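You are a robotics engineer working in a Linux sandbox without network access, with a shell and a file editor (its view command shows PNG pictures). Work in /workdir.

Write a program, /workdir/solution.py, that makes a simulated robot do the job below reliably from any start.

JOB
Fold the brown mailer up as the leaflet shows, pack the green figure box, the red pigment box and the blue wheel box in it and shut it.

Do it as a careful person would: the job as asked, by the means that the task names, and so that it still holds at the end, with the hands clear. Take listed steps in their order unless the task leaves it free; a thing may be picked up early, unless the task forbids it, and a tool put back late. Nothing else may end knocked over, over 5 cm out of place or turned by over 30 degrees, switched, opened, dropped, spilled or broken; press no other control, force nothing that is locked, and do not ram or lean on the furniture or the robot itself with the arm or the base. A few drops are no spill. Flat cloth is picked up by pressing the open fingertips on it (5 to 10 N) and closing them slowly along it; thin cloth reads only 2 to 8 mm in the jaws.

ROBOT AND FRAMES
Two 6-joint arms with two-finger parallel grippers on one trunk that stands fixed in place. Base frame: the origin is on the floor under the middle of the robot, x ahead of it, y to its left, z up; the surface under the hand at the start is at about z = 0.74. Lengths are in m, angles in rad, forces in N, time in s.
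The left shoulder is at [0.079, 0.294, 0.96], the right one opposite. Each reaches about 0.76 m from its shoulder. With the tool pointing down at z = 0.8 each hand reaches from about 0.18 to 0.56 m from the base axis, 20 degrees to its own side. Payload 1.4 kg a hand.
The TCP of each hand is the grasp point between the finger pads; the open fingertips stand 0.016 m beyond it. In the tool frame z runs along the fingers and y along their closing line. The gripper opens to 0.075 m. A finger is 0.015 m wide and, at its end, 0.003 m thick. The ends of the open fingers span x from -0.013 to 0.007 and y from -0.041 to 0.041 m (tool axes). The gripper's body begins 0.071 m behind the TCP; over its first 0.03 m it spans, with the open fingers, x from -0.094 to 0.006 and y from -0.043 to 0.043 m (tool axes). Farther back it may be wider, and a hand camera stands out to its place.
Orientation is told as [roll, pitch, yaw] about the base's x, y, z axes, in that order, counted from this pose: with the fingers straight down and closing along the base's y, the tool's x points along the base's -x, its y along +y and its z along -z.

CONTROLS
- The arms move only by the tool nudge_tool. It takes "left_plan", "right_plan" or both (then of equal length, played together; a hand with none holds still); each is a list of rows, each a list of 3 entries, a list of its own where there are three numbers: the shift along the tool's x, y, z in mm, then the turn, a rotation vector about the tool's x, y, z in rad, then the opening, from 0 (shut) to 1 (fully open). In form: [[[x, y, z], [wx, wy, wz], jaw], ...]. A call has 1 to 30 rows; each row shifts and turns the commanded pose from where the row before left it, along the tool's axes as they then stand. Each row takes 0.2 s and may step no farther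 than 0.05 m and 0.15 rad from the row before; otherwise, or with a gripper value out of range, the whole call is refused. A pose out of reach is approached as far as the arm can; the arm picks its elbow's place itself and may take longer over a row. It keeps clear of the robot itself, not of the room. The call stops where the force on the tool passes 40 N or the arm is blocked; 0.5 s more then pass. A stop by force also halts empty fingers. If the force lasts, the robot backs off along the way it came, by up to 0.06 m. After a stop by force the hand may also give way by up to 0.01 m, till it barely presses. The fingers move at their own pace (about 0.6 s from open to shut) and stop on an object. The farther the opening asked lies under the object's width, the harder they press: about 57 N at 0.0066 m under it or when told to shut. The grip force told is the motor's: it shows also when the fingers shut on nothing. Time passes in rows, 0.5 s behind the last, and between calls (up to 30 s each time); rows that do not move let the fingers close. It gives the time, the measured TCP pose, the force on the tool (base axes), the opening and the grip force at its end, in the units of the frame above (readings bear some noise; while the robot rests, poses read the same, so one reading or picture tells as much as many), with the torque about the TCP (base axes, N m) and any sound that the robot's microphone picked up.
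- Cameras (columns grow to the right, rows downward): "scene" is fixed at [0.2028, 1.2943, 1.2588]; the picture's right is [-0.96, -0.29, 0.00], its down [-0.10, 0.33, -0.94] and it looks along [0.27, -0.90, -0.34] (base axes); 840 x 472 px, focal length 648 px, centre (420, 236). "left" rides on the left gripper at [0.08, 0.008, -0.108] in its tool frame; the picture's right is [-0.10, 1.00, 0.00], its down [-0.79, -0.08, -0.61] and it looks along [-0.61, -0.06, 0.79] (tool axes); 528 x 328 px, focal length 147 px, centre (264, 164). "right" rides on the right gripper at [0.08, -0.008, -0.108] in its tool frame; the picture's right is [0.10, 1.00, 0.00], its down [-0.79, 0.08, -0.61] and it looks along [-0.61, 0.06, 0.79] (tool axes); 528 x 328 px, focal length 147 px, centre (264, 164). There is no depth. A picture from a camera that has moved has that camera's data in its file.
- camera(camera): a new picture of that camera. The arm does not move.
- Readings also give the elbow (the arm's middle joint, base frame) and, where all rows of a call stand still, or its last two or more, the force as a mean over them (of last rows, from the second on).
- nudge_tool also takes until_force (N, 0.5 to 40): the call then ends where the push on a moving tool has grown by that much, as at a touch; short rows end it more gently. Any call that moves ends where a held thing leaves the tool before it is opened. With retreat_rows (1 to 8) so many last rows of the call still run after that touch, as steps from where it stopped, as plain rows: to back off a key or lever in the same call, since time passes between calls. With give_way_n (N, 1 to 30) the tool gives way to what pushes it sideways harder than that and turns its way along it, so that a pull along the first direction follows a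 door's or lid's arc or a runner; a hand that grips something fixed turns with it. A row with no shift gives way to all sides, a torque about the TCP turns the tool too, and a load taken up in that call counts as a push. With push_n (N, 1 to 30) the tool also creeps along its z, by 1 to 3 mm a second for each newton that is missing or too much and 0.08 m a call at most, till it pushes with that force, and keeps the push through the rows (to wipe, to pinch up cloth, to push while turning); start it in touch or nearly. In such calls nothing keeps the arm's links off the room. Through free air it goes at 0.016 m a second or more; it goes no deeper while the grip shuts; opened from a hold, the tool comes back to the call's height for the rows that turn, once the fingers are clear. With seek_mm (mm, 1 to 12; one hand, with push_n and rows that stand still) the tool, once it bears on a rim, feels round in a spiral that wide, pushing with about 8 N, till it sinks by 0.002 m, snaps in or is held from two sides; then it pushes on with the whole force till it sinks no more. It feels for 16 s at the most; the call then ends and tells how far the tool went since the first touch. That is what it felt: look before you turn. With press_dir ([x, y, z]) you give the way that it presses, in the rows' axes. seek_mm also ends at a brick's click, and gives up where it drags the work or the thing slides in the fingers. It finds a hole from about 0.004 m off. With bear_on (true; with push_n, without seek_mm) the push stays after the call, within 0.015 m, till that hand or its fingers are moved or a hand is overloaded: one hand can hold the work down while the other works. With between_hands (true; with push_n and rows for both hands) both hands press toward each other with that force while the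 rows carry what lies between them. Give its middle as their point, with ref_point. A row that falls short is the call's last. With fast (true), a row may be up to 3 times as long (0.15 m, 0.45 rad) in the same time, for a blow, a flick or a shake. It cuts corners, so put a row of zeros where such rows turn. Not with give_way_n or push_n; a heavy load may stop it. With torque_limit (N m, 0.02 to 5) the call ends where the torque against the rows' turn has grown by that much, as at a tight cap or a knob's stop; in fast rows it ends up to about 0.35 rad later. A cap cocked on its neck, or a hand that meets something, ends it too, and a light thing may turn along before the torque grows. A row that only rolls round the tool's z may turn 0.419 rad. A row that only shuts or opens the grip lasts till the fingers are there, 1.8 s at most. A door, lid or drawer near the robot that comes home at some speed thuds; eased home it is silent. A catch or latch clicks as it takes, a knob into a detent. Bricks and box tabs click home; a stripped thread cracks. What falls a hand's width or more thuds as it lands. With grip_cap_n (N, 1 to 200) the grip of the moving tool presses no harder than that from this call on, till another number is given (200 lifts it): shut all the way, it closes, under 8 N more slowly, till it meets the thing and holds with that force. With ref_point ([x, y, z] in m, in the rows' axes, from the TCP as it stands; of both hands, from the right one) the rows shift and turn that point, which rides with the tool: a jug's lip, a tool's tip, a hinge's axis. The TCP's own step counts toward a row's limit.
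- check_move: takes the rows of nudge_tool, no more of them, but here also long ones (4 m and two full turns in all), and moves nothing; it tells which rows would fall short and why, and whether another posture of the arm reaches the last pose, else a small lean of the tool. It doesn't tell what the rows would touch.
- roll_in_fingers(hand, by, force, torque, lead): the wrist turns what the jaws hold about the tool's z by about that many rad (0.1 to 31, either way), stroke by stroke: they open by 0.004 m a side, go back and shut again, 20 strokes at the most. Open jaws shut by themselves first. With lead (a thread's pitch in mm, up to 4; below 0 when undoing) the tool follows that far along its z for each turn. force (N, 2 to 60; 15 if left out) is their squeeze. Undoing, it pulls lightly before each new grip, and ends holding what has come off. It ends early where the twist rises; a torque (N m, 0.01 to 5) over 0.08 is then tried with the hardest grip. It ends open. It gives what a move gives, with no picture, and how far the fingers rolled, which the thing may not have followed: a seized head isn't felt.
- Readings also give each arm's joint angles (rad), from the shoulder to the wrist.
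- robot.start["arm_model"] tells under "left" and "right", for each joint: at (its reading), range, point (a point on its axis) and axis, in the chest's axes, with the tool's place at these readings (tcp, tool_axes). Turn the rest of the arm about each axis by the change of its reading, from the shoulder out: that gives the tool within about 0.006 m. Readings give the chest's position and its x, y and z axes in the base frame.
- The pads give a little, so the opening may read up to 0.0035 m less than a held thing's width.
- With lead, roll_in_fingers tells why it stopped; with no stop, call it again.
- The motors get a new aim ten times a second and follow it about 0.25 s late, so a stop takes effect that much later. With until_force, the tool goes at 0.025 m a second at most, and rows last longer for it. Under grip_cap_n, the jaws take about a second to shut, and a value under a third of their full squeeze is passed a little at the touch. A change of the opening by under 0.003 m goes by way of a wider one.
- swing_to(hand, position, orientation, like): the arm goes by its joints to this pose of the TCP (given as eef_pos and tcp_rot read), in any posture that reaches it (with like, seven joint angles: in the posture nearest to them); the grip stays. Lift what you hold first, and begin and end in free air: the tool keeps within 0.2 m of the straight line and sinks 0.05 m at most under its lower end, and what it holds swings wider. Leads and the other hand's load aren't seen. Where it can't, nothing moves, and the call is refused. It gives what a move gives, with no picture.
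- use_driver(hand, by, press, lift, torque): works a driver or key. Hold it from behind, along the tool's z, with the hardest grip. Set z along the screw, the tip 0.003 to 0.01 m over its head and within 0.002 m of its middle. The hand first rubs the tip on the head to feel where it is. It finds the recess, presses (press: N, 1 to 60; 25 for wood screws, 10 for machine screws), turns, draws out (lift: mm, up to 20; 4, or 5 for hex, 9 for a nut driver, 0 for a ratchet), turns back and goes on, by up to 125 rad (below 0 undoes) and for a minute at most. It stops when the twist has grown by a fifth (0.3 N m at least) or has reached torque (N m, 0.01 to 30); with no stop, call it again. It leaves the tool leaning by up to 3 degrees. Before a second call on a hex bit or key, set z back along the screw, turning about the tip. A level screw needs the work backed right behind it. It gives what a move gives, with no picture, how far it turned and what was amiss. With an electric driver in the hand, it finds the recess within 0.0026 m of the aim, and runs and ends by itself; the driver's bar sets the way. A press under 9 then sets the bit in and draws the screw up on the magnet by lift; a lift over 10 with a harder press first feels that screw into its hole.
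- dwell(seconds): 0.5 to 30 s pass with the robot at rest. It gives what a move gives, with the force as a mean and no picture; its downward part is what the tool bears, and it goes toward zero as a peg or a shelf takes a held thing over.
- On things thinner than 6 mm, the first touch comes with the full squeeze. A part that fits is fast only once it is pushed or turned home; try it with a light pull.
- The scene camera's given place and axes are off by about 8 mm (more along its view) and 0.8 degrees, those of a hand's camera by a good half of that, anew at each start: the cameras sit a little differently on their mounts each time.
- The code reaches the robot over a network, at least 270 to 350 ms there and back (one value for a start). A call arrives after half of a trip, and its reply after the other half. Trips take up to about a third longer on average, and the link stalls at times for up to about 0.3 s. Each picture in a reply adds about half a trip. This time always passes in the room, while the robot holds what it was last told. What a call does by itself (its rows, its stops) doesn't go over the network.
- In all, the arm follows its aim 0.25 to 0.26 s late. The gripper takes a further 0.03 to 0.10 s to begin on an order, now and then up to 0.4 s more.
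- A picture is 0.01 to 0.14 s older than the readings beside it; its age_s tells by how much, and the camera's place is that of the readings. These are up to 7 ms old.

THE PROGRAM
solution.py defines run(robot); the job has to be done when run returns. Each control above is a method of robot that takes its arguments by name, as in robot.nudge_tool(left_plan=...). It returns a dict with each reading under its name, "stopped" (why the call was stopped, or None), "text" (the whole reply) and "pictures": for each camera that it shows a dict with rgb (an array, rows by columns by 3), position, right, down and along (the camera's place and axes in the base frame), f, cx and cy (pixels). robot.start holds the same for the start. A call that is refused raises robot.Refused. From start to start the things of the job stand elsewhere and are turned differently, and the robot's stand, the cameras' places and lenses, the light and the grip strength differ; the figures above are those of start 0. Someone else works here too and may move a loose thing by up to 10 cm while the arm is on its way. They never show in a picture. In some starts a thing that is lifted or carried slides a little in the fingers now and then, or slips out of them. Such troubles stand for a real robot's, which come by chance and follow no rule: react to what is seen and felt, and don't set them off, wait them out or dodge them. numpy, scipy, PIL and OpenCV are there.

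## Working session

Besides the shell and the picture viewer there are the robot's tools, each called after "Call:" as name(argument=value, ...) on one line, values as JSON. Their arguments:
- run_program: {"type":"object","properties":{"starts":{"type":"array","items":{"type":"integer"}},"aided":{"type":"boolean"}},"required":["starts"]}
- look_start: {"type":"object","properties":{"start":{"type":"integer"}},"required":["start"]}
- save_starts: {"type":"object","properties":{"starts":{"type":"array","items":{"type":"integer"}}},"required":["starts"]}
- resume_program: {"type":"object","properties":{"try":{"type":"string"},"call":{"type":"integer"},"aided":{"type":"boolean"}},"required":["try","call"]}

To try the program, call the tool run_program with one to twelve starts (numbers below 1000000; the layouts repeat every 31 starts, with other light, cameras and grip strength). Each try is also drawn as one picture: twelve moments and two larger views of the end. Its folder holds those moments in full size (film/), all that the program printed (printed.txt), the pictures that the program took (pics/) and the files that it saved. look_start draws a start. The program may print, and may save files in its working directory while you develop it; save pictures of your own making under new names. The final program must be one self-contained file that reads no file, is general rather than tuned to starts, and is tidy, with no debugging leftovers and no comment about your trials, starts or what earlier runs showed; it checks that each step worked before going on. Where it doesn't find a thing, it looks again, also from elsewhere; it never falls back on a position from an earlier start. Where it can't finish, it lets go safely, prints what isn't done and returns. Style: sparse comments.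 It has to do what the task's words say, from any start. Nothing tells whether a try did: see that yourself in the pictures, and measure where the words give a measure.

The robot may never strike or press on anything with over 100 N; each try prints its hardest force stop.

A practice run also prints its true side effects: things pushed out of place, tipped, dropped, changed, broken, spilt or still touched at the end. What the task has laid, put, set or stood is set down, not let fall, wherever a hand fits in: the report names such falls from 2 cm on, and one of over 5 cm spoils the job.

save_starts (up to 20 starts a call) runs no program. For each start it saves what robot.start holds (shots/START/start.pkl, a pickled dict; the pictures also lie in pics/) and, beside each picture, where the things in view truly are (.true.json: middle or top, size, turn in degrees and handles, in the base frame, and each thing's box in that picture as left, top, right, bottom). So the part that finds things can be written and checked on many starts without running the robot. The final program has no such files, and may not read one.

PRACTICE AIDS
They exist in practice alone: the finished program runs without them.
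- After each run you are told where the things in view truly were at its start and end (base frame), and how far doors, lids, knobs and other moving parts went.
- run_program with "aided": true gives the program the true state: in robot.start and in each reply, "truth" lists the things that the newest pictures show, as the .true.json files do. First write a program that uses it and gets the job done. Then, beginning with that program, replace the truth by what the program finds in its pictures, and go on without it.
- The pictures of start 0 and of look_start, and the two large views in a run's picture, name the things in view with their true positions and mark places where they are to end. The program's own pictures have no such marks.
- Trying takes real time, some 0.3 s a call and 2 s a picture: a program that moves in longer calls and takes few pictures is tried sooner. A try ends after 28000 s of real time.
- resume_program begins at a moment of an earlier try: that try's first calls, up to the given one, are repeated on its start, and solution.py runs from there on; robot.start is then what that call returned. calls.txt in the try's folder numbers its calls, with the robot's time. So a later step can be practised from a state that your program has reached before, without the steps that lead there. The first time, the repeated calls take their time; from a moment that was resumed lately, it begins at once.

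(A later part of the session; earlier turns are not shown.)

```bash
cd /workdir && cat src/rig.py src/track.py
```

```text
STIFFNESS = vec(80, 80, 80, 13, 13, 13)
PLAY = vec(0.003, 0.012, 0.007, 0.006, 0.006, 0.0045)
FLEX = vec(0, 0.0007, 0.0018, 0.006, 0, 0)
OTHER = {"left": "right", "right": "left"}
REST = {hand: Pose(vec(0.36, 0.04 + 0.26 * SIDE[hand], 0.98), rot("z", -35 * SIDE[hand]) @ DOWN) for hand in HANDS}


class Trouble(Exception):
    """A step did not go as planned."""


def weight_torques(hand, q):
    p, R, joints, axes = forward_kinematics(hand, q)
    masses = [(1.3, (joints[1] + joints[2]) / 2, 2), (1.0, (joints[2] + joints[3]) / 2, 3),
              (0.45, joints[4] + SIDE[hand] * axes[4] * 0.05, 4), (0.4, joints[4], 5),
              (0.6, joints[4] + R[:, 2] * 0.075, 6), (0.08, p + R @ vec(0.06, 0, -0.11), 6)]
    return sum(-9.8 * mass * np.cross(axes, at - joints)[:, 2] * (np.arange(6) < count) for mass, at, count in masses)


class Arm:
    """One arm's aim, its last command and the offsets of its joints."""

    def __init__(self, hand):
        self.hand, self.offsets, self.play, self.torques = hand, np.zeros(6), np.zeros(6), np.zeros(6)
        self.q = self.gap = self.felt = self.aim = self.command = self.anchored = None

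    def read(self, reply):
        R = Rot.from_euler("xyz", reply[self.hand + "_tcp_rot"]).as_matrix() @ DOWN
        self.q = inverse_kinematics(self.hand, vec(*reply[self.hand + "_eef_pos"]), R)[0]
        self.gap, self.felt = reply[self.hand + "_finger_gap"], vec(*reply[self.hand + "_wrist_force"])

    def skew(self, q):
        """True joint angles less the readings."""
        return self.offsets + FLEX * (weight_torques(self.hand, q) - self.torques)

    @property
    def pose(self):
        return Pose.of(self.hand, self.q + self.skew(self.q), min(self.gap / 0.075, 1.0))

    def recalibrate(self, offsets):
        self.aim = Pose.of(self.hand, self.aim.joints(self.hand) + offsets - self.offsets, self.aim.jaw)
        self.offsets = offsets

    def relax(self):
        self.torques, self.play = np.zeros(6), np.zeros(6)
        self.aim = self.pose.but(jaw=self.aim.jaw) if self.aim else self.pose
        self.command, self.anchored = forward_kinematics(self.hand, self.q)[:2], False

    def row_to(self, pose):
        """The row that takes the soft joints to this pose and lets them exert its load."""
        q = pose.joints(self.hand)
        _, _, joints, axes = forward_kinematics(self.hand, q)
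        self.torques = np.cross(axes, pose.tip - joints) @ pose.force + axes @ pose.moment
        self.play = np.clip(self.play + 2 * (q - self.aim.joints(self.hand)), -PLAY, PLAY)
        (p, R), self.aim = self.command, pose
        self.command = forward_kinematics(self.hand, q - self.skew(q) + self.play + self.torques / STIFFNESS)[:2]
        return [((self.command[0] - p) @ R * 1000).tolist(), turn_between(R, self.command[1]).tolist(), float(np.clip(pose.jaw, 0, 1))]


def rows_between(a, b, step):
    load = np.linalg.norm(b.force - a.force) / 60 + np.linalg.norm(b.moment - a.moment) / 13
    return int(max(np.linalg.norm(b.tip - a.tip) * 1000 / step, (np.linalg.norm(turn_between(a.R, b.R)) + 2 * load) / 0.115)) + 1


class Rig:
    """Both arms, moved in true coordinates."""

    def __init__(self, robot):
        self.robot, self.arms, self.clicks = robot, {hand: Arm(hand) for hand in HANDS}, 0
        self.read(robot.start)
        for arm in self.arms.values():
            arm.relax()

    def read(self, reply):
        self.clicks += str(reply.get("heard")).count("click")
        for arm in self.arms.values():
            arm.read(reply)

    def anchor(self, hand):
        """Gives the present command as an absolute one, since rows are only relative. Needs free air."""
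        p, R = self.arms[hand].command
        self.read(self.robot.swing_to(hand=hand, position=p.tolist(), orientation=Rot.from_matrix(R @ DOWN).as_euler("xyz").tolist()))
        self.arms[hand].anchored = True

    def move(self, goals, step=30, **options):
        """Takes each named hand through its poses, in step with the other, by at most step mm a row."""
        goals = {hand: poses if isinstance(poses, list) else [poses] for hand, poses in goals.items()}
        paths = {hand: [self.arms[hand].aim] for hand in goals}
        for i in range(max(map(len, goals.values()))):
            legs = {hand: (paths[hand][-1], poses[min(i, len(poses) - 1)]) for hand, poses in goals.items()}
            count = max(rows_between(a, b, step) for a, b in legs.values())
            for hand, (a, b) in legs.items():
                paths[hand] += [a.toward(b, (k + 1) / count) for k in range(count)]
        for hand, path in paths.items():
            if min(pose.margin(hand) for pose in path[1:]) < min(0.03, path[0].margin(hand) - 0.01):
                raise Trouble(f"a pose is out of the {hand} arm's reach")
        for i in range(1, max(map(len, paths.values())), 30):
            plans = {hand + "_plan": [self.arms[hand].row_to(pose) for pose in path[i:i + 30]] for hand, path in paths.items()}
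            reply = self.robot.nudge_tool(**plans, **options)
            self.read(reply)
            if reply["stopped"] or "out of reach" in reply["text"]:
                aims = {hand: arm.aim for hand, arm in self.arms.items()}
                for arm in self.arms.values():
                    arm.relax()
                # Card that gives way between the jaws stops a call too; the callers check their holds themselves.
                loose = re.search(r"row (\d+).*left the tool", str(reply["stopped"]))
                if not loose:
                    raise Trouble(reply["stopped"] or "an arm fell short")
                return self.move({**aims, **{hand: path[i + int(loose[1]):] or path[-1:] for hand, path in paths.items()}}, step)

    def travel(self, hand, goal, mailer):
        """Goes to the goal by the roomiest of a few ways round the mailer and the other arm."""
        start, other = self.arms[hand].aim.raised(0), arm_points(OTHER[hand], self.arms[OTHER[hand]].aim)

        def room(pose):
            found = clearances(hand, pose, mailer, other)
            return min(found["table"] - 18, 4 * (found["trunk"] - 24), *found.values()) if pose.margin(hand) > 0.04 else -1000

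        def by_joints(stops):
            path = []
            for a, b in zip(stops, stops[1:]):
                qa, qb = a.joints(hand), b.joints(hand)
                shares = np.linspace(0, 1, int(max(rows_between(a, b, 24), np.abs(qb - qa).max() / 0.1) * 1.1) + 2)[1:]
                path += [Pose.of(hand, qa + (qb - qa) * k, a.jaw + (b.jaw - a.jaw) * k) for k in shares]
            return path

        needed, best = min(20, room(start) - 2, room(goal) - 2), (-np.inf, [goal])
        for stops in ([], [start.backed(40), goal.backed(40)], [start.raised(50), goal.raised(50)],
                      [start.raised(110), goal.raised(110)], [start.backed(90), goal.backed(90)],
                      [start.backed(70), REST[hand], goal.backed(70)], [start.raised(90), REST[hand], goal.raised(90)]):
            if best[0] < needed and all(pose.margin(hand) > 0.04 for pose in stops + [goal]):
                path = by_joints([start] + stops + [goal])
                best = max(best, (min(map(room, path)), path), key=lambda way: way[0])
        self.move({hand: best[1]}, step=42)
        if not self.arms[hand].anchored:
            self.anchor(hand)


ARM_SPREAD = np.repeat([0.012, 0.03, 0.004, 0.007], 3)
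CAMERA_SLOTS = {"left": slice(0, 12), "right": slice(12, 24), "scene": slice(24, 30)}
MAILER_SLOTS, CREASE_SLOTS = slice(30, 36), slice(36, 36 + len(PANELS))
VIEW_SLACK = np.repeat([0.001, 0.003], 3)


def moved_by(crease):
    return [crease] + [name for child, panel in PANELS.items() if panel[0] == crease for name in moved_by(child)]


MOVED = np.array([[name in moved_by(crease) and crease != "base" for crease in PANELS] for name in PANELS])


class Cell(Rig):
    """The arms, the cameras' errors and the mailer, estimated together from the card's edges in the pictures."""

    def __init__(self, robot):
        super().__init__(robot)
        self.mailer, self.errors, self.support, self.locked = None, np.zeros(30), 0.0, set()
        self.covariance = np.diag(np.r_[ARM_SPREAD, ARM_SPREAD, [0.01] * 3, [0.015] * 3, [1] * 6] ** 2)

    def picture(self, name):
        view = View(name, self.robot.camera(camera=name)["pictures"][name])
        if name in HANDS:
            arm = self.arms[name]
            view.mount(arm.q, arm.skew(arm.q) - arm.offsets)
        view.correct(self.errors[CAMERA_SLOTS[name]])
        for hand, arm in self.arms.items():
            view.hide_arm(hand, arm.pose)
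        view.balance()
        return view

    def expect(self, mailer, mm=5, degrees=3, tilt=0.01):
        """Takes this as the mailer's state, give or take so much."""
        self.mailer = mailer
        self.covariance[MAILER_SLOTS], self.covariance[:, MAILER_SLOTS] = 0, 0
        spread = np.r_[vec(mm, mm, tilt * 2) / 1000, np.radians([tilt, tilt, degrees])]
        self.covariance[MAILER_SLOTS, MAILER_SLOTS] = np.diag(spread ** 2)

    def fit(self, views, reaches, give=0.01, learn=False):
        """Refines the mailer's pose and its creases (by about give degrees), and with learn the cameras' errors too."""
        start = self.mailer
        spread = np.r_[np.radians([0.01 if name in self.locked else give for name in PANELS]), np.tile(VIEW_SLACK, len(views))]
        prior = block_diag(np.linalg.inv(self.covariance), np.diag(spread ** -2))
        slack = [slice(CREASE_SLOTS.stop + 6 * i, CREASE_SLOTS.stop + 6 * i + 6) for i in range(len(views))]
        x, frames = np.zeros(len(prior)), start.frames()
        for view in views:
            view.correct(self.errors[CAMERA_SLOTS[view.name]])
        for reach in reaches:
            matches = [match_edges(view, frames, reach) for view in views]
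            for _ in range(3):
                normal, slope, good = prior.copy(), prior @ x, []
                pivots = carry(frames, np.arange(len(PANELS)), CREASE_POINT)
                hinges = np.einsum("nij,nj->ni", frames[1], CREASE_AXIS)
                for view, own, (panels, flat, pixels, out, weight) in zip(views, slack, matches):
                    points = carry(frames, panels, flat)
                    miss, pull = ((view.project(points) - pixels) * out).sum(1), view.gradient(points, out)
                    J = np.zeros((len(points), len(x)))
                    J[:, own] = -np.hstack([pull, np.cross(points - view.p, pull)])
                    J[:, CAMERA_SLOTS[view.name]] = J[:, own] @ view.sensitivity
                    J[:, MAILER_SLOTS] = np.hstack([pull, np.cross(points - self.mailer.origin, pull)])
                    J[:, CREASE_SLOTS] = (np.cross(points, pull) @ hinges.T + pull @ np.cross(pivots, hinges).T) * MOVED[panels]
                    good += list((weight > 0) & (np.abs(miss) < 1.5))
                    weight = weight / (1 + (4 * miss / reach) ** 2) * (3 / reach) ** 2
                    normal += J.T @ (J * weight[:, None])
                    slope += J.T @ (weight * miss)
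                x = x - np.linalg.solve(normal, slope)
                angles = {name: start.angles.get(name, 0) + np.degrees(d) for name, d in zip(PANELS, x[CREASE_SLOTS])}
                self.mailer = Mailer(start.origin + x[30:33], turn(x[33:36]) @ start.axes, angles)
                frames = self.mailer.frames()
                for view, own in zip(views, slack):
                    view.correct((self.errors + x[:30])[CAMERA_SLOTS[view.name]], x[own])
        self.support = sum(good) / (len(good) + 10)
        if learn and self.support > 0.6:
            self.errors, self.covariance = self.errors + x[:30], np.linalg.inv(normal)[:36, :36]
            for hand, arm in self.arms.items():
                arm.recalibrate(self.errors[CAMERA_SLOTS[hand]][:6])
        elif learn:
            self.mailer = start
        return self.support

    def scan(self, views, crease, low, high):
        options = [self.mailer.folded({crease: angle}) for angle in np.arange(low, high + 1, 3)]
        self.mailer = max(options, key=lambda mailer: agreement(views, mailer))

    def observe(self, cameras, creases=(), mm=5, degrees=3, tilt=0.01, options=()):
        """Measures the mailer anew, from the best of the options; creases gives the ranges of those that may have moved far."""
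        views, fits = [self.picture(name) for name in cameras], []
        for option in options or [self.mailer]:
            self.expect(option, mm, degrees, tilt)
            self.fit(views, (20, 12, 8, 5) if mm > 8 else (8, 5), give=3)
            fits.append(self.mailer)
        self.mailer = max(fits, key=lambda mailer: agreement(views, mailer))
        for crease in creases:
            self.scan(views, crease, *creases[crease])
        self.fit(views, (5, 3, 3), give=5)
        return self.mailer
```

```bash
cd /workdir && cat src/see.py
```

```text
BALL = np.array([unit((x, y, z)) for x in (-1, 0, 1) for y in (-1, 0, 1) for z in (-1, 0, 1) if x or y or z])


class View:
    """A picture with the camera's pose; R's columns are the picture's right, down and along."""

    def __init__(self, name, picture):
        self.name, self.rgb = name, picture["rgb"]
        self.given = vec(*picture["position"]), np.column_stack([picture[k] for k in ("right", "down", "along")])
        self.p, self.R = self.given
        self.q, self.sensitivity = None, np.eye(6)
        self.f, self.centre = picture["f"], vec(picture["cx"], picture["cy"]) - 0.5
        self.log = np.log(cv2.GaussianBlur(self.rgb.astype(np.float32), (0, 0), 0.6) + 6)
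        self.hidden = np.zeros(self.rgb.shape[:2], np.uint8)

    def mount(self, q, flex):
        p, R, _, _ = forward_kinematics(self.name, q)
        self.q, self.given = q + flex, ((self.p - p) @ R, R.T @ self.R)

    def correct(self, errors, slack=np.zeros(6)):
        """Places the camera for these errors of its joints and its mount."""
        p, R = self.given[0] + errors[-6:-3], turn(errors[-3:]) @ self.given[1]
        if self.q is not None:
            tcp, tool, joints, axes = forward_kinematics(self.name, self.q + errors[:6])
            p, R = tcp + tool @ p, tool @ R
            self.sensitivity = np.hstack([np.hstack([np.cross(axes, p - joints), axes]).T, block_diag(tool, tool)])
        self.p, self.R = p + slack[:3], turn(slack[3:]) @ R

    def gradient(self, points, directions):
        """How each point's pixel moves along its direction as the point moves."""
        local = (points - self.p) @ self.R
        deeper = -(directions * local[:, :2]).sum(1) / local[:, 2]
        return np.column_stack([directions, deeper]) * self.f / local[:, 2:] @ self.R.T

    def project(self, points):
        local = (points - self.p) @ self.R
        return self.centre + self.f * local[..., :2] / np.maximum(local[..., 2:], 1e-4)

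    def sample(self, image, pixels, outside=0.0):
        if not len(pixels):
            return np.zeros(pixels.shape[:-1] + image.shape[2:])
        flat = np.clip(pixels, -9, 4000).astype(np.float32).reshape(len(pixels), -1, 2)
        values = cv2.remap(image, flat, None, cv2.INTER_LINEAR, borderValue=[outside] * 3)
        return values.reshape(pixels.shape[:-1] + image.shape[2:])

    def hide_arm(self, hand, pose):
        own = hand == self.name
        for points, radius in arm_parts(hand, pose)[:-2 if own else None]:
            skin = (points[:, None] + BALL * (radius + (0.003 if own else 0.009))).reshape(-1, 3)
            skin = skin[(skin - self.p) @ self.R[:, 2] > 0.01]
            if len(skin):
                cv2.fillConvexPoly(self.hidden, cv2.convexHull(self.project(skin).astype(np.int32)), 1)

    def balance(self):
        """Takes out the colour cast: the table is the least red of the large bright areas under the hands."""
        grid = np.stack(np.meshgrid(np.arange(0.2, 0.8, 0.01), np.arange(-0.45, 0.55, 0.01), [TABLE]), -1).reshape(-1, 3)
        pixels = self.project(grid)
        colours = self.sample(cv2.blur(self.log, (5, 5)), pixels)[self.sample(self.hidden, pixels, 1) == 0]
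        if len(colours) < 50:
            colours = self.log[::8, ::8].reshape(-1, 3)
        colours = colours[colours[:, 1] > np.percentile(colours[:, 1], 90) - 0.8]
        warmth = colours[:, 0] - colours[:, 2]
        self.log = self.log - np.median(colours[warmth < np.percentile(warmth, 10) + 0.12], axis=0).astype(np.float32)


def cardness(colour):
    """1 for the card's brown, 0 for table, wall, robot and boxes; takes balanced log colours."""
    red, yellow = colour[..., 0] - colour[..., 1], colour[..., 1] - colour[..., 2]
    return np.clip(np.minimum.reduce([(red - 0.08) / 0.07, (0.52 - red) / 0.1, (yellow - 0.08) / 0.08,
                                      (colour[..., 0] + 1.9) / 0.3]), 0, 1)


def outline_samples():
    """Points along every panel's edges: panel number, flat point, outward normal, panel across a crease or -1."""
    rows = []
    for i, (_, _, _, outline) in enumerate(PANELS.values()):
        corners = np.array(outline, float)
        for a, b in zip(corners, np.roll(corners, -1, 0)):
            count = int(np.linalg.norm(b - a) / 7)
            normal = unit([b[1] - a[1], a[0] - b[0]])
            for k in range(count):
                point = a + (b - a) * (k + 0.5) / count
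                notch, tab = point[1] < -130 and abs(point[0]) < 16, abs(point[0]) > 253 and 16 < abs(point[1]) < 48
                if not notch and not tab:
                    across = [j for j in range(len(PANELS)) if beyond(j, point + normal * 0.3) < 0]
                    rows.append((i, *point, *normal, across[0] if across else -1))
    rows = np.array(rows)
    pad = ((0, 0), (0, 1))
    return rows[:, 0].astype(int), np.pad(rows[:, 1:3], pad) / 1000, np.pad(rows[:, 3:5], pad), rows[:, 5].astype(int)


EDGE_PANEL, EDGE_POINT, EDGE_NORMAL, EDGE_ACROSS = outline_samples()


def first_hit(frames, eye, points):
    """For rays from the eye through the points: the share of the way at which each meets card, and which panel."""
    nearest, which = np.full(len(points), np.inf), np.full(len(points), -1)
    for i, (p, R) in enumerate(zip(*frames)):
        start, ray = (eye - p) @ R, (points - eye) @ R
        share = (np.sign(start[2]) * 0.0015 - start[2]) / (ray[:, 2] + 1e-12)
        hit = (share > 0) & (share < nearest) & (beyond(i, (start[:2] + ray[:, :2] * share[:, None]) * 1000) < 0.3)
        nearest[hit], which[hit] = share[hit], i
    return nearest, which


def carry(frames, panels, flat):
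    return frames[0][panels] + np.einsum("nij,nj->ni", frames[1][panels], flat)


def visible_edges(view, frames):
    """Edge samples that the view should show: panel, flat point, pixel, outward normal, whether no card lies behind."""
    normals = frames[1][EDGE_PANEL, :, 2]
    sight = view.p - carry(frames, EDGE_PANEL, EDGE_POINT)
    facing = (sight * normals).sum(1) / np.linalg.norm(sight, axis=1)
    flat = EDGE_POINT + np.outer(np.sign(facing), (0, 0, 0.0015))
    points = carry(frames, EDGE_PANEL, flat)
    pixels = view.project(points)
    along = view.project(carry(frames, EDGE_PANEL, flat + np.cross(EDGE_NORMAL, (0, 0, 0.001)))) - pixels
    inward = view.project(carry(frames, EDGE_PANEL, flat - EDGE_NORMAL * 0.001)) - pixels
    out = along[:, ::-1] * (1, -1) / (np.linalg.norm(along, axis=1)[:, None] + 1e-9)
    out *= -np.sign((out * inward).sum(1))[:, None]
    bent = (EDGE_ACROSS < 0) | ((normals * frames[1][EDGE_ACROSS, :, 2]).sum(1) < 0.8)
    keep = bent & (np.abs(facing) > 0.15) & (first_hit(frames, view.p, points)[0] > 0.985)
    for shift in (-4, 4):
        keep &= view.sample(view.hidden, pixels + out * shift, 1) == 0
    rays = np.column_stack([(pixels + out * 3 - view.centre)[keep] / view.f, np.ones(keep.sum())]) @ view.R.T
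    alone = first_hit(frames, view.p, view.p + rays)[1] < 0
    return EDGE_PANEL[keep], flat[keep], pixels[keep], out[keep], alone


def edge_profiles(view, pixels, out, alone, reach):
    """How much each place within reach pixels across a predicted edge looks like the end of a card face."""
    steps = np.arange(-reach - 3, reach + 3.1, 0.5)
    line = pixels[:, None] + out[:, None] * steps[:, None]
    colour = np.mean([view.sample(view.log, line + (out[:, ::-1] * (k, -k))[:, None]) for k in (-1.5, 0, 1.5)], axis=0)
    card = cardness(colour)
    change = np.exp(colour[:, 8:-4] / 2) - np.exp(colour[:, 4:-8] / 2)
    strength = np.linalg.norm(change, axis=2) + 3 * np.linalg.norm(change - change.mean(2, keepdims=True), axis=2)
    inside, outside = (card[:, :-12] + card[:, 2:-10]) / 2, (card[:, 12:] + card[:, 10:-2]) / 2
    free = view.sample(view.hidden, line, 1) == 0
    score = strength / (strength + 0.15) * inside * (1 - 0.8 * outside * alone[:, None])
    return steps[6:-6], score * free[:, 12:] * free[:, :-12]


def match_edges(view, frames, reach):
    """Pairs model edge samples with edges in the picture: panel, flat point, pixel, normal, weight."""
    panels, flat, pixels, out, alone = visible_edges(view, frames)
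    if reach > 8:
        panels, flat, pixels, out, alone = (a[alone] for a in (panels, flat, pixels, out, alone))
    if not len(panels):
        return panels, flat, pixels, out, np.zeros(0)
    steps, score = edge_profiles(view, pixels, out, alone, reach)
    best = np.argmax(score * np.exp(-0.25 * (steps / reach) ** 2), axis=1)
    weight = score[np.arange(len(best)), best]
    return panels, flat, pixels + out * steps[best, None], out, weight * (weight > 0.25) * np.where(alone, 1, 0.5)


def agreement(views, mailer):
    """How well the pictures bear out the edges that this state of the mailer would show."""
    frames, total = mailer.frames(), 0.0
    for view in views:
        _, _, pixels, out, alone = visible_edges(view, frames)
        if len(pixels):
            total += (edge_profiles(view, pixels, out, alone, 2)[1].max(1) - np.where(alone, 0.4, 0.25)).sum()
    return total


def find_blank(views):
    """The flat blank's rough place, by matching its outline with the card seen on the table."""
    cell, corner, half = 0.006, vec(-0.25, -0.6), 60
    grid = np.stack(np.meshgrid(np.arange(230), np.arange(250)), -1) * cell + corner
    seen = np.zeros(grid.shape[:2], np.float32)
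    for view in views:
        pixels = view.project(np.dstack([grid, np.full(seen.shape, TABLE)]))
        seen += (2 * cardness(view.sample(view.log, pixels)) - 1) * (view.sample(view.hidden, pixels, 1) == 0)
    found = []
    for yaw in range(-180, 180, 3):
        shape = np.zeros((2 * half + 1,) * 2, np.float32)
        for *_, outline in PANELS.values():
            cv2.fillConvexPoly(shape, np.int32(np.round(outline @ rot("z", yaw)[:2, :2].T / 1000 / cell + half)), 1)
        pattern = 2.5 * shape - 1.5 * cv2.dilate(shape, np.ones((11, 11)))
        _, score, _, at = cv2.minMaxLoc(cv2.matchTemplate(np.clip(seen, -1, 1), pattern, cv2.TM_CCORR))
        found.append((score, *(corner + (vec(*at) + half) * cell), yaw))
    return Mailer.at(*max(found)[1:])


BOXES = {"green figure box": (100, 55), "red pigment box": (90, 50), "blue wheel box": (80, 46)}
BOX_HEIGHT = 16


def box_colour(name, colour):
    r, g, b = np.moveaxis(colour, -1, 0)
    tests = {"green": (g - r > 0.14) & (g - b > 0.09), "red": r - g > 0.22 + 1.7 * np.abs(g - b),
             "blue": (b - r > 0.25) & (b - g > 0.15)}
    return tests[name.split()[0]] & (colour.max(-1) > -1.5)


def footprint(place, size, margin=0.0):
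    corners = vec((1, 1), (-1, 1), (-1, -1), (1, -1)) * (vec(*size) / 2 + margin) / 1000
    return place[:2] + corners @ rot("z", place[2])[:2, :2].T


def find_box(view, name, floor=TABLE):
    """A box's place (x, y, yaw) if the view shows the whole of it lying at that height, else None."""
    size, cell, corner = vec(*BOXES[name]), 0.0015, vec(0.12, -0.52)
    grid = np.stack(np.meshgrid(np.arange(500), np.arange(600)), -1) * cell + corner
    pixels = view.project(np.dstack([grid, np.full(grid.shape[:2], floor + BOX_HEIGHT / 1000)]))
    coloured = view.sample(np.float32(box_colour(name, view.log) & (view.hidden == 0)), pixels) > 0.5
    coloured = cv2.morphologyEx(np.uint8(coloured), cv2.MORPH_CLOSE, cv2.getStructuringElement(cv2.MORPH_ELLIPSE, (15, 15)))
    found = []
    for contour in cv2.findContours(coloured, cv2.RETR_EXTERNAL, cv2.CHAIN_APPROX_SIMPLE)[0]:
        if cv2.contourArea(contour) * (cell * 1000) ** 2 > 0.4 * size.prod():
            top = cv2.convexHull(contour)[:, 0] * cell + corner
            bottom = view.p[:2] + (top - view.p[:2]) * (view.p[2] - floor) / (view.p[2] - floor - BOX_HEIGHT / 1000)
            area, both = cv2.intersectConvexConvex(np.float32(top * 1000), np.float32(bottom * 1000))
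            if area > 0:
                centre, sides, yaw = cv2.minAreaRect(both)
                misfit = np.abs(sorted(sides, reverse=True) - size + 3).max()
                found.append((misfit, centre[0] / 1000, centre[1] / 1000, yaw - 90 * (sides[0] < sides[1])))
    return vec(*min(found)[1:]) if found and min(found)[0] < 17 else None
```

```bash
cd /workdir && cat src/prep.py src/pack.py
```

```text
WORK_PLACE = vec(0.378, 0.03, -127)
WORK_EDGE, PARKING_LINE = -0.262, -0.325


def within_reach(hand, pose, least=0):
    """The pose, leaning away from the shoulder as far as the reach demands."""
    axis = unit(np.cross(pose.tip - vec(0.06, 0.3 * SIDE[hand], 0), (0, 0, 1)))
    for lean in range(least, 57, 2):
        leant = pose.but(R=turn(axis * np.radians(lean)) @ pose.R)
        if leant.margin(hand) > 0.12:
            break
    return leant


def leaning(hand, point, heading=0.0, least=0):
    return within_reach(hand, Pose(point, rot("z", heading) @ DOWN), least)


def rest(cell, hands=HANDS):
    for hand in hands:
        cell.travel(hand, REST[hand], cell.mailer)


def locate_blank(cell, cameras=("scene", "left", "right")):
    views = [cell.picture(name) for name in cameras]
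    cell.expect(find_blank(views), 20, 5)
    if cell.fit(views, (30, 20, 12, 8, 5, 3, 3), learn=True) < 0.6:
        raise Trouble("the flat mailer was not found")


def calibrate(cell, count, seed):
    """Learns the arms' errors by looking at the flat blank from many postures."""
    random = np.random.default_rng(seed)
    for hand in HANDS:
        side, other, seen = SIDE[hand], arm_points(OTHER[hand], REST[OTHER[hand]]), 0
        while seen < count:
            x, y, z, lean, tilt, heading = random.uniform((0.3, 0.0, 0.8, -35, -10, -75), (0.55, 0.18, 0.92, 55, 45, 50))
            pose = Pose(vec(x, 0.6 * cell.mailer.origin[1] + side * y, z),
                        rot("x", -side * lean) @ rot("y", -tilt) @ rot("z", side * heading) @ DOWN, 0.5)
            if pose.margin(hand) > 0.2 and min(clearances(hand, pose, cell.mailer, other).values()) > 45:
                cell.travel(hand, pose, cell.mailer)
                if cell.fit([cell.picture(hand)], (20, 12, 8, 5, 3, 3), learn=True) < 0.6:
                    locate_blank(cell)
                seen += 1
        rest(cell, [hand])


def survey(cell):
    for hand in HANDS:
        cell.anchor(hand)
    cell.move(REST)
    locate_blank(cell)
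    calibrate(cell, 6, 1)


def locate_boxes(cell, names):
    places = {}
    for x, y in ((0.5, -0.16), (0.34, -0.16), (0.6, -0.05), (0.6, -0.28), (0.45, 0.05), (0.3, -0.3)):
        cell.travel("right", leaning("right", vec(x, y, 0.93), least=24).but(jaw=1.0), cell.mailer)
        for camera in ("right", "scene"):
            view = cell.picture(camera)
            found = {name: find_box(view, name) for name in names if name not in places}
            places.update({name: place for name, place in found.items() if place is not None})
            if len(places) == len(names):
                return places
    raise Trouble("not found: " + ", ".join(name for name in names if name not in places))


def box_grip(place, tilt, jaw=1.0, floor=TABLE):
    return Pose(vec(*place[:2], floor + 0.005), rot("z", place[2]) @ rot("y", -tilt) @ DOWN, jaw)


def choose_grip(cell, place, tilts):
    """The heading and tilt at which the right hand can take a box across its width, or None."""
    options = []
    for heading in (place[2], place[2] + 180):
        for tilt in tilts:
            pose = box_grip(vec(*place[:2], heading), tilt)
            margin = min(pose.raised(mm).margin("right") for mm in (0, 70))
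            if margin > 0.07 and clearances("right", pose, cell.mailer)["trunk"] > 20:
                overhang = max(0, -0.4 - arm_points("right", pose)[0][:, 1].min())
                options.append((abs(tilt) + 2000 * overhang - 40 * min(margin, 0.3), heading, tilt))
    return min(options)[1:] if options else None


def pull_box(cell, place):
    """Draws a box nearer with a fingertip pressed on it."""
    way = vec(0.4, -0.22, 0) - vec(*place[:2], 0)
    way *= min(1, 0.14 / np.linalg.norm(way))
    heading = np.degrees(np.arctan2(place[1] + 0.3, place[0] - 0.06)) - 90
    start, end = (leaning("right", vec(*place[:2], TABLE + 0.019) + shift, heading) for shift in (0, way))
    press = vec(0, 0, -5)
    cell.travel("right", start.raised(35), cell.mailer)
    cell.move({"right": [start, start.but(force=press), end.but(force=press + 3 * unit(way)), end, end.raised(50)]}, step=10)


def pick_box(cell, name, place, tilts):
    """Lifts a box with one of these tilts of the hand, and returns the tilt."""
    width = BOXES[name][1]
    for _ in range(8):
        grip = choose_grip(cell, place, tilts)
        if grip is None:
            pull_box(cell, place)
            place = locate_boxes(cell, [name])[name]
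            continue
        heading, tilt = grip
        cell.travel("right", box_grip(vec(*place[:2], heading), tilt).raised(65), cell.mailer)
        near = find_box(cell.picture("right"), name)
        if near is None:
            place = locate_boxes(cell, [name])[name]
            continue
        near[2] = heading + (near[2] - heading + 90) % 180 - 90
        pose = box_grip(near, tilt)
        if np.linalg.norm((near - place)[:2]) > 0.02 or abs(near[2] - heading) > 15 or pose.margin("right") < 0.04:
            place = near
            continue
        shut = pose.but(jaw=(width - 9) / 75)
        cell.move({"right": [pose.raised(25), pose, pose, shut, shut, shut, shut.raised(50)]}, step=12)
        if holds_box(cell, name):
            return tilt
        cell.move({"right": [shut, pose, pose, pose.raised(60)]}, step=12)
        place = locate_boxes(cell, [name])[name]
    raise Trouble(f"the {name} could not be picked up")


def holds_box(cell, name):
    return -5 < cell.arms["right"].gap * 1000 - BOXES[name][1] < 4


def parking_place(name, places, nearest):
    """A free place for a box beside the work area."""
    def gap(place):
        own = np.float32(footprint(place, vec(*BOXES[name]) + (0, 30)) * 1000)
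        rims = [np.linspace(a, b, 8) for other in places if other != name
                for corners in [footprint(places[other], vec(*BOXES[other]) + (0, 30)) * 1000] for a in corners for b in corners]
        return min(-cv2.pointPolygonTest(own, tuple(point), True) for point in np.vstack(rims))

    options = [vec(x, PARKING_LINE, 0) for x in np.arange(nearest + BOXES[name][0] / 2000, 0.67, 0.01)]
    return max(options, key=lambda place: min(gap(place), 10) - 10 * place[0])


def clear_boxes(cell):
    """Moves the boxes out of the area that the folding needs."""
    for _ in range(7):
        places = locate_boxes(cell, BOXES)
        outlines = {name: footprint(places[name], BOXES[name]) for name in BOXES}
        waiting = [name for name in BOXES if outlines[name][:, 1].max() > WORK_EDGE]
        if not waiting:
            return
        name = min(waiting, key=lambda name: np.linalg.norm(places[name][:2] - (0.35, -0.35)))
        nearest = np.clip(min(outline[:, 0].min() for outline in outlines.values()), 0.26, 0.31)
        goal = parking_place(name, places, nearest)
        tilts = [tilt for tilt in range(-20, 41, 10) if min(box_grip(goal, tilt).raised(mm).margin("right") for mm in (0, 60)) > 0.07]
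        tilt = pick_box(cell, name, places[name], tilts)
        down, free = box_grip(goal, tilt, cell.arms["right"].aim.jaw), box_grip(goal, tilt)
        cell.travel("right", down.raised(50), cell.mailer)
        cell.move({"right": [down, down, free, free, free.raised(60)] if holds_box(cell, name) else free.raised(60)}, step=12)


def drag_paths(cell, goal):
    """For two fingertips pressed on the blank: their poses while it slides to the goal, or None."""
    stages = [Mailer.at(*place) for place in np.linspace(cell.mailer.place, goal, 5)]
    swing = np.linspace(-0.5, 0.5, 5) * (goal[2] - cell.mailer.place[2])
    spots = [(u, v) for u in (-70, 0, 70) for v in range(-100, 281, 48)] + [(u, v) for u in (-220, -140, 140, 220) for v in (-30, 30)]
    options = {hand: [] for hand in HANDS}
    for hand in HANDS:
        for spot in spots:
            points = np.array([stage.point(*spot, 4) for stage in stages])
            if points[:, 0].min() > 0.335 and np.linalg.norm(points[:, :2] - (0.06, 0.3 * SIDE[hand]), axis=1).max() < 0.585:
                options[hand].append(points)
    middle = np.array([stage.point(0, 60, 4) for stage in stages])
    pairs = [(np.linalg.norm((a + b) / 2 - middle, axis=1).max() - 2 * min((a - b)[:, 1].min(), 0.22), i, j)
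             for i, a in enumerate(options["left"]) for j, b in enumerate(options["right"]) if (a - b)[:, 1].min() > 0.13]
    for _, *chosen in sorted(pairs)[:5]:
        paths = {hand: [leaning(hand, point, heading, 15) for point, heading in zip(options[hand][i], swing)]
                 for hand, i in zip(HANDS, chosen)}
        if all(clearances("left", a, cell.mailer, arm_points("right", b))["other arm"] > 15 for a, b in zip(*paths.values())):
            return paths
    return None


def drag(cell, paths, push=7):
    press = vec(0, 0, -push)
    for hand in HANDS:
        cell.travel(hand, paths[hand][0].raised(30), cell.mailer)
    cell.move({hand: [path[0], path[0].but(force=press)]
               + [b.but(force=press + 0.6 * push * unit(b.tip - a.tip + 1e-9)) for a, b in zip(path, path[1:])]
               for hand, path in paths.items()}, step=10)
    for _ in range(3):
        lags = {hand: (paths[hand][-1].tip - arm.pose.tip) * (1, 1, 0) for hand, arm in cell.arms.items()}
        if max(map(np.linalg.norm, lags.values())) > 0.004:
            cell.move({hand: arm.aim.but(tip=arm.aim.tip + np.clip(lags[hand], -0.012, 0.012)) for hand, arm in cell.arms.items()}, step=5)
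    cell.move({hand: [arm.pose.but(force=press, jaw=0.0), path[-1].raised(10), path[-1].raised(70)]
               for (hand, path), arm in zip(paths.items(), cell.arms.values())}, step=15)


def place_blank(cell):
    """Slides and turns the flat blank to the work place; wide turns are made further left, away from the boxes."""
    for _ in range(12):
        rest(cell)
        locate_blank(cell)
        place = cell.mailer.place
        way = WORK_PLACE - place
        way[2] = (way[2] + 200) % 360 - 200
        if np.linalg.norm(way[:2]) < 0.012 and abs(way[2]) < 3.5:
            return
        if abs(way[2]) > 50:
            way[2] = np.sign(way[2]) * 45
            way[:2] = vec(0.44, 0.09) - Mailer.at(*place[:2], place[2] + way[2]).point(0, 70, 0)[:2]
        paths = next(filter(None, (drag_paths(cell, place + way * share) for share in (1, 0.7, 0.45, 0.25))), None)
        if paths is None:
            raise Trouble("the mailer is out of reach")
        drag(cell, paths)
    raise Trouble("the mailer would not slide into place")


PACKING_PLACE = vec(0.412, -0.02, -112)


def shift_tray(cell, place):
    hold_side(cell, "left")
    mailer = cell.mailer
    carry_to(cell, "left", "base", [Mailer.at(*stop, mailer.angles) for stop in np.linspace(mailer.place, place, 3)], push=2)
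    release(cell, "left", 70)
    rest(cell, ["left"])


def over_tray(mailer, u, v, z, tilt, jaw):
    return box_grip(vec(*mailer.point(u, v, 0)[:2], mailer.place[2] + 180), tilt, jaw).raised(z)


def lies_in_tray(cell, name):
    cell.travel("right", over_tray(cell.mailer, -25, -10, 100, 10, 1.0), cell.mailer)
    view = cell.picture("right")
    spots = np.array([cell.mailer.point(u, v, 35) for u in range(-90, 91, 4) for v in range(-56, 57, 4)])
    return box_colour(name, view.sample(view.log, view.project(spots))).sum() * 16 > 0.2 * np.prod(BOXES[name])


def pack_box(cell, name, floor):
    """Carries a box round the lid and sets it down in the middle of the tray, floor mm above the table."""
    tilt = pick_box(cell, name, locate_boxes(cell, [name])[name], (10, 20, 30))
    lifted = cell.arms["right"].aim.raised(45)
    beside = within_reach("right", lifted.but(tip=cell.mailer.point(265, 70, 100)))
    cell.move({"right": [lifted, beside] + [over_tray(cell.mailer, u, -10, 95, tilt, lifted.jaw) for u in (160, 15)]}, step=24)
    if holds_box(cell, name):
        down = over_tray(cell.observe(["right", "scene"]), 15, -2, floor, tilt, lifted.jaw)
        free = down.but(jaw=(BOXES[name][1] + 7) / 75)
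        cell.move({"right": [down.raised(90 - floor), down, down.pressing(2), free, free, free, free.raised(100 - floor)]}, step=10)
```

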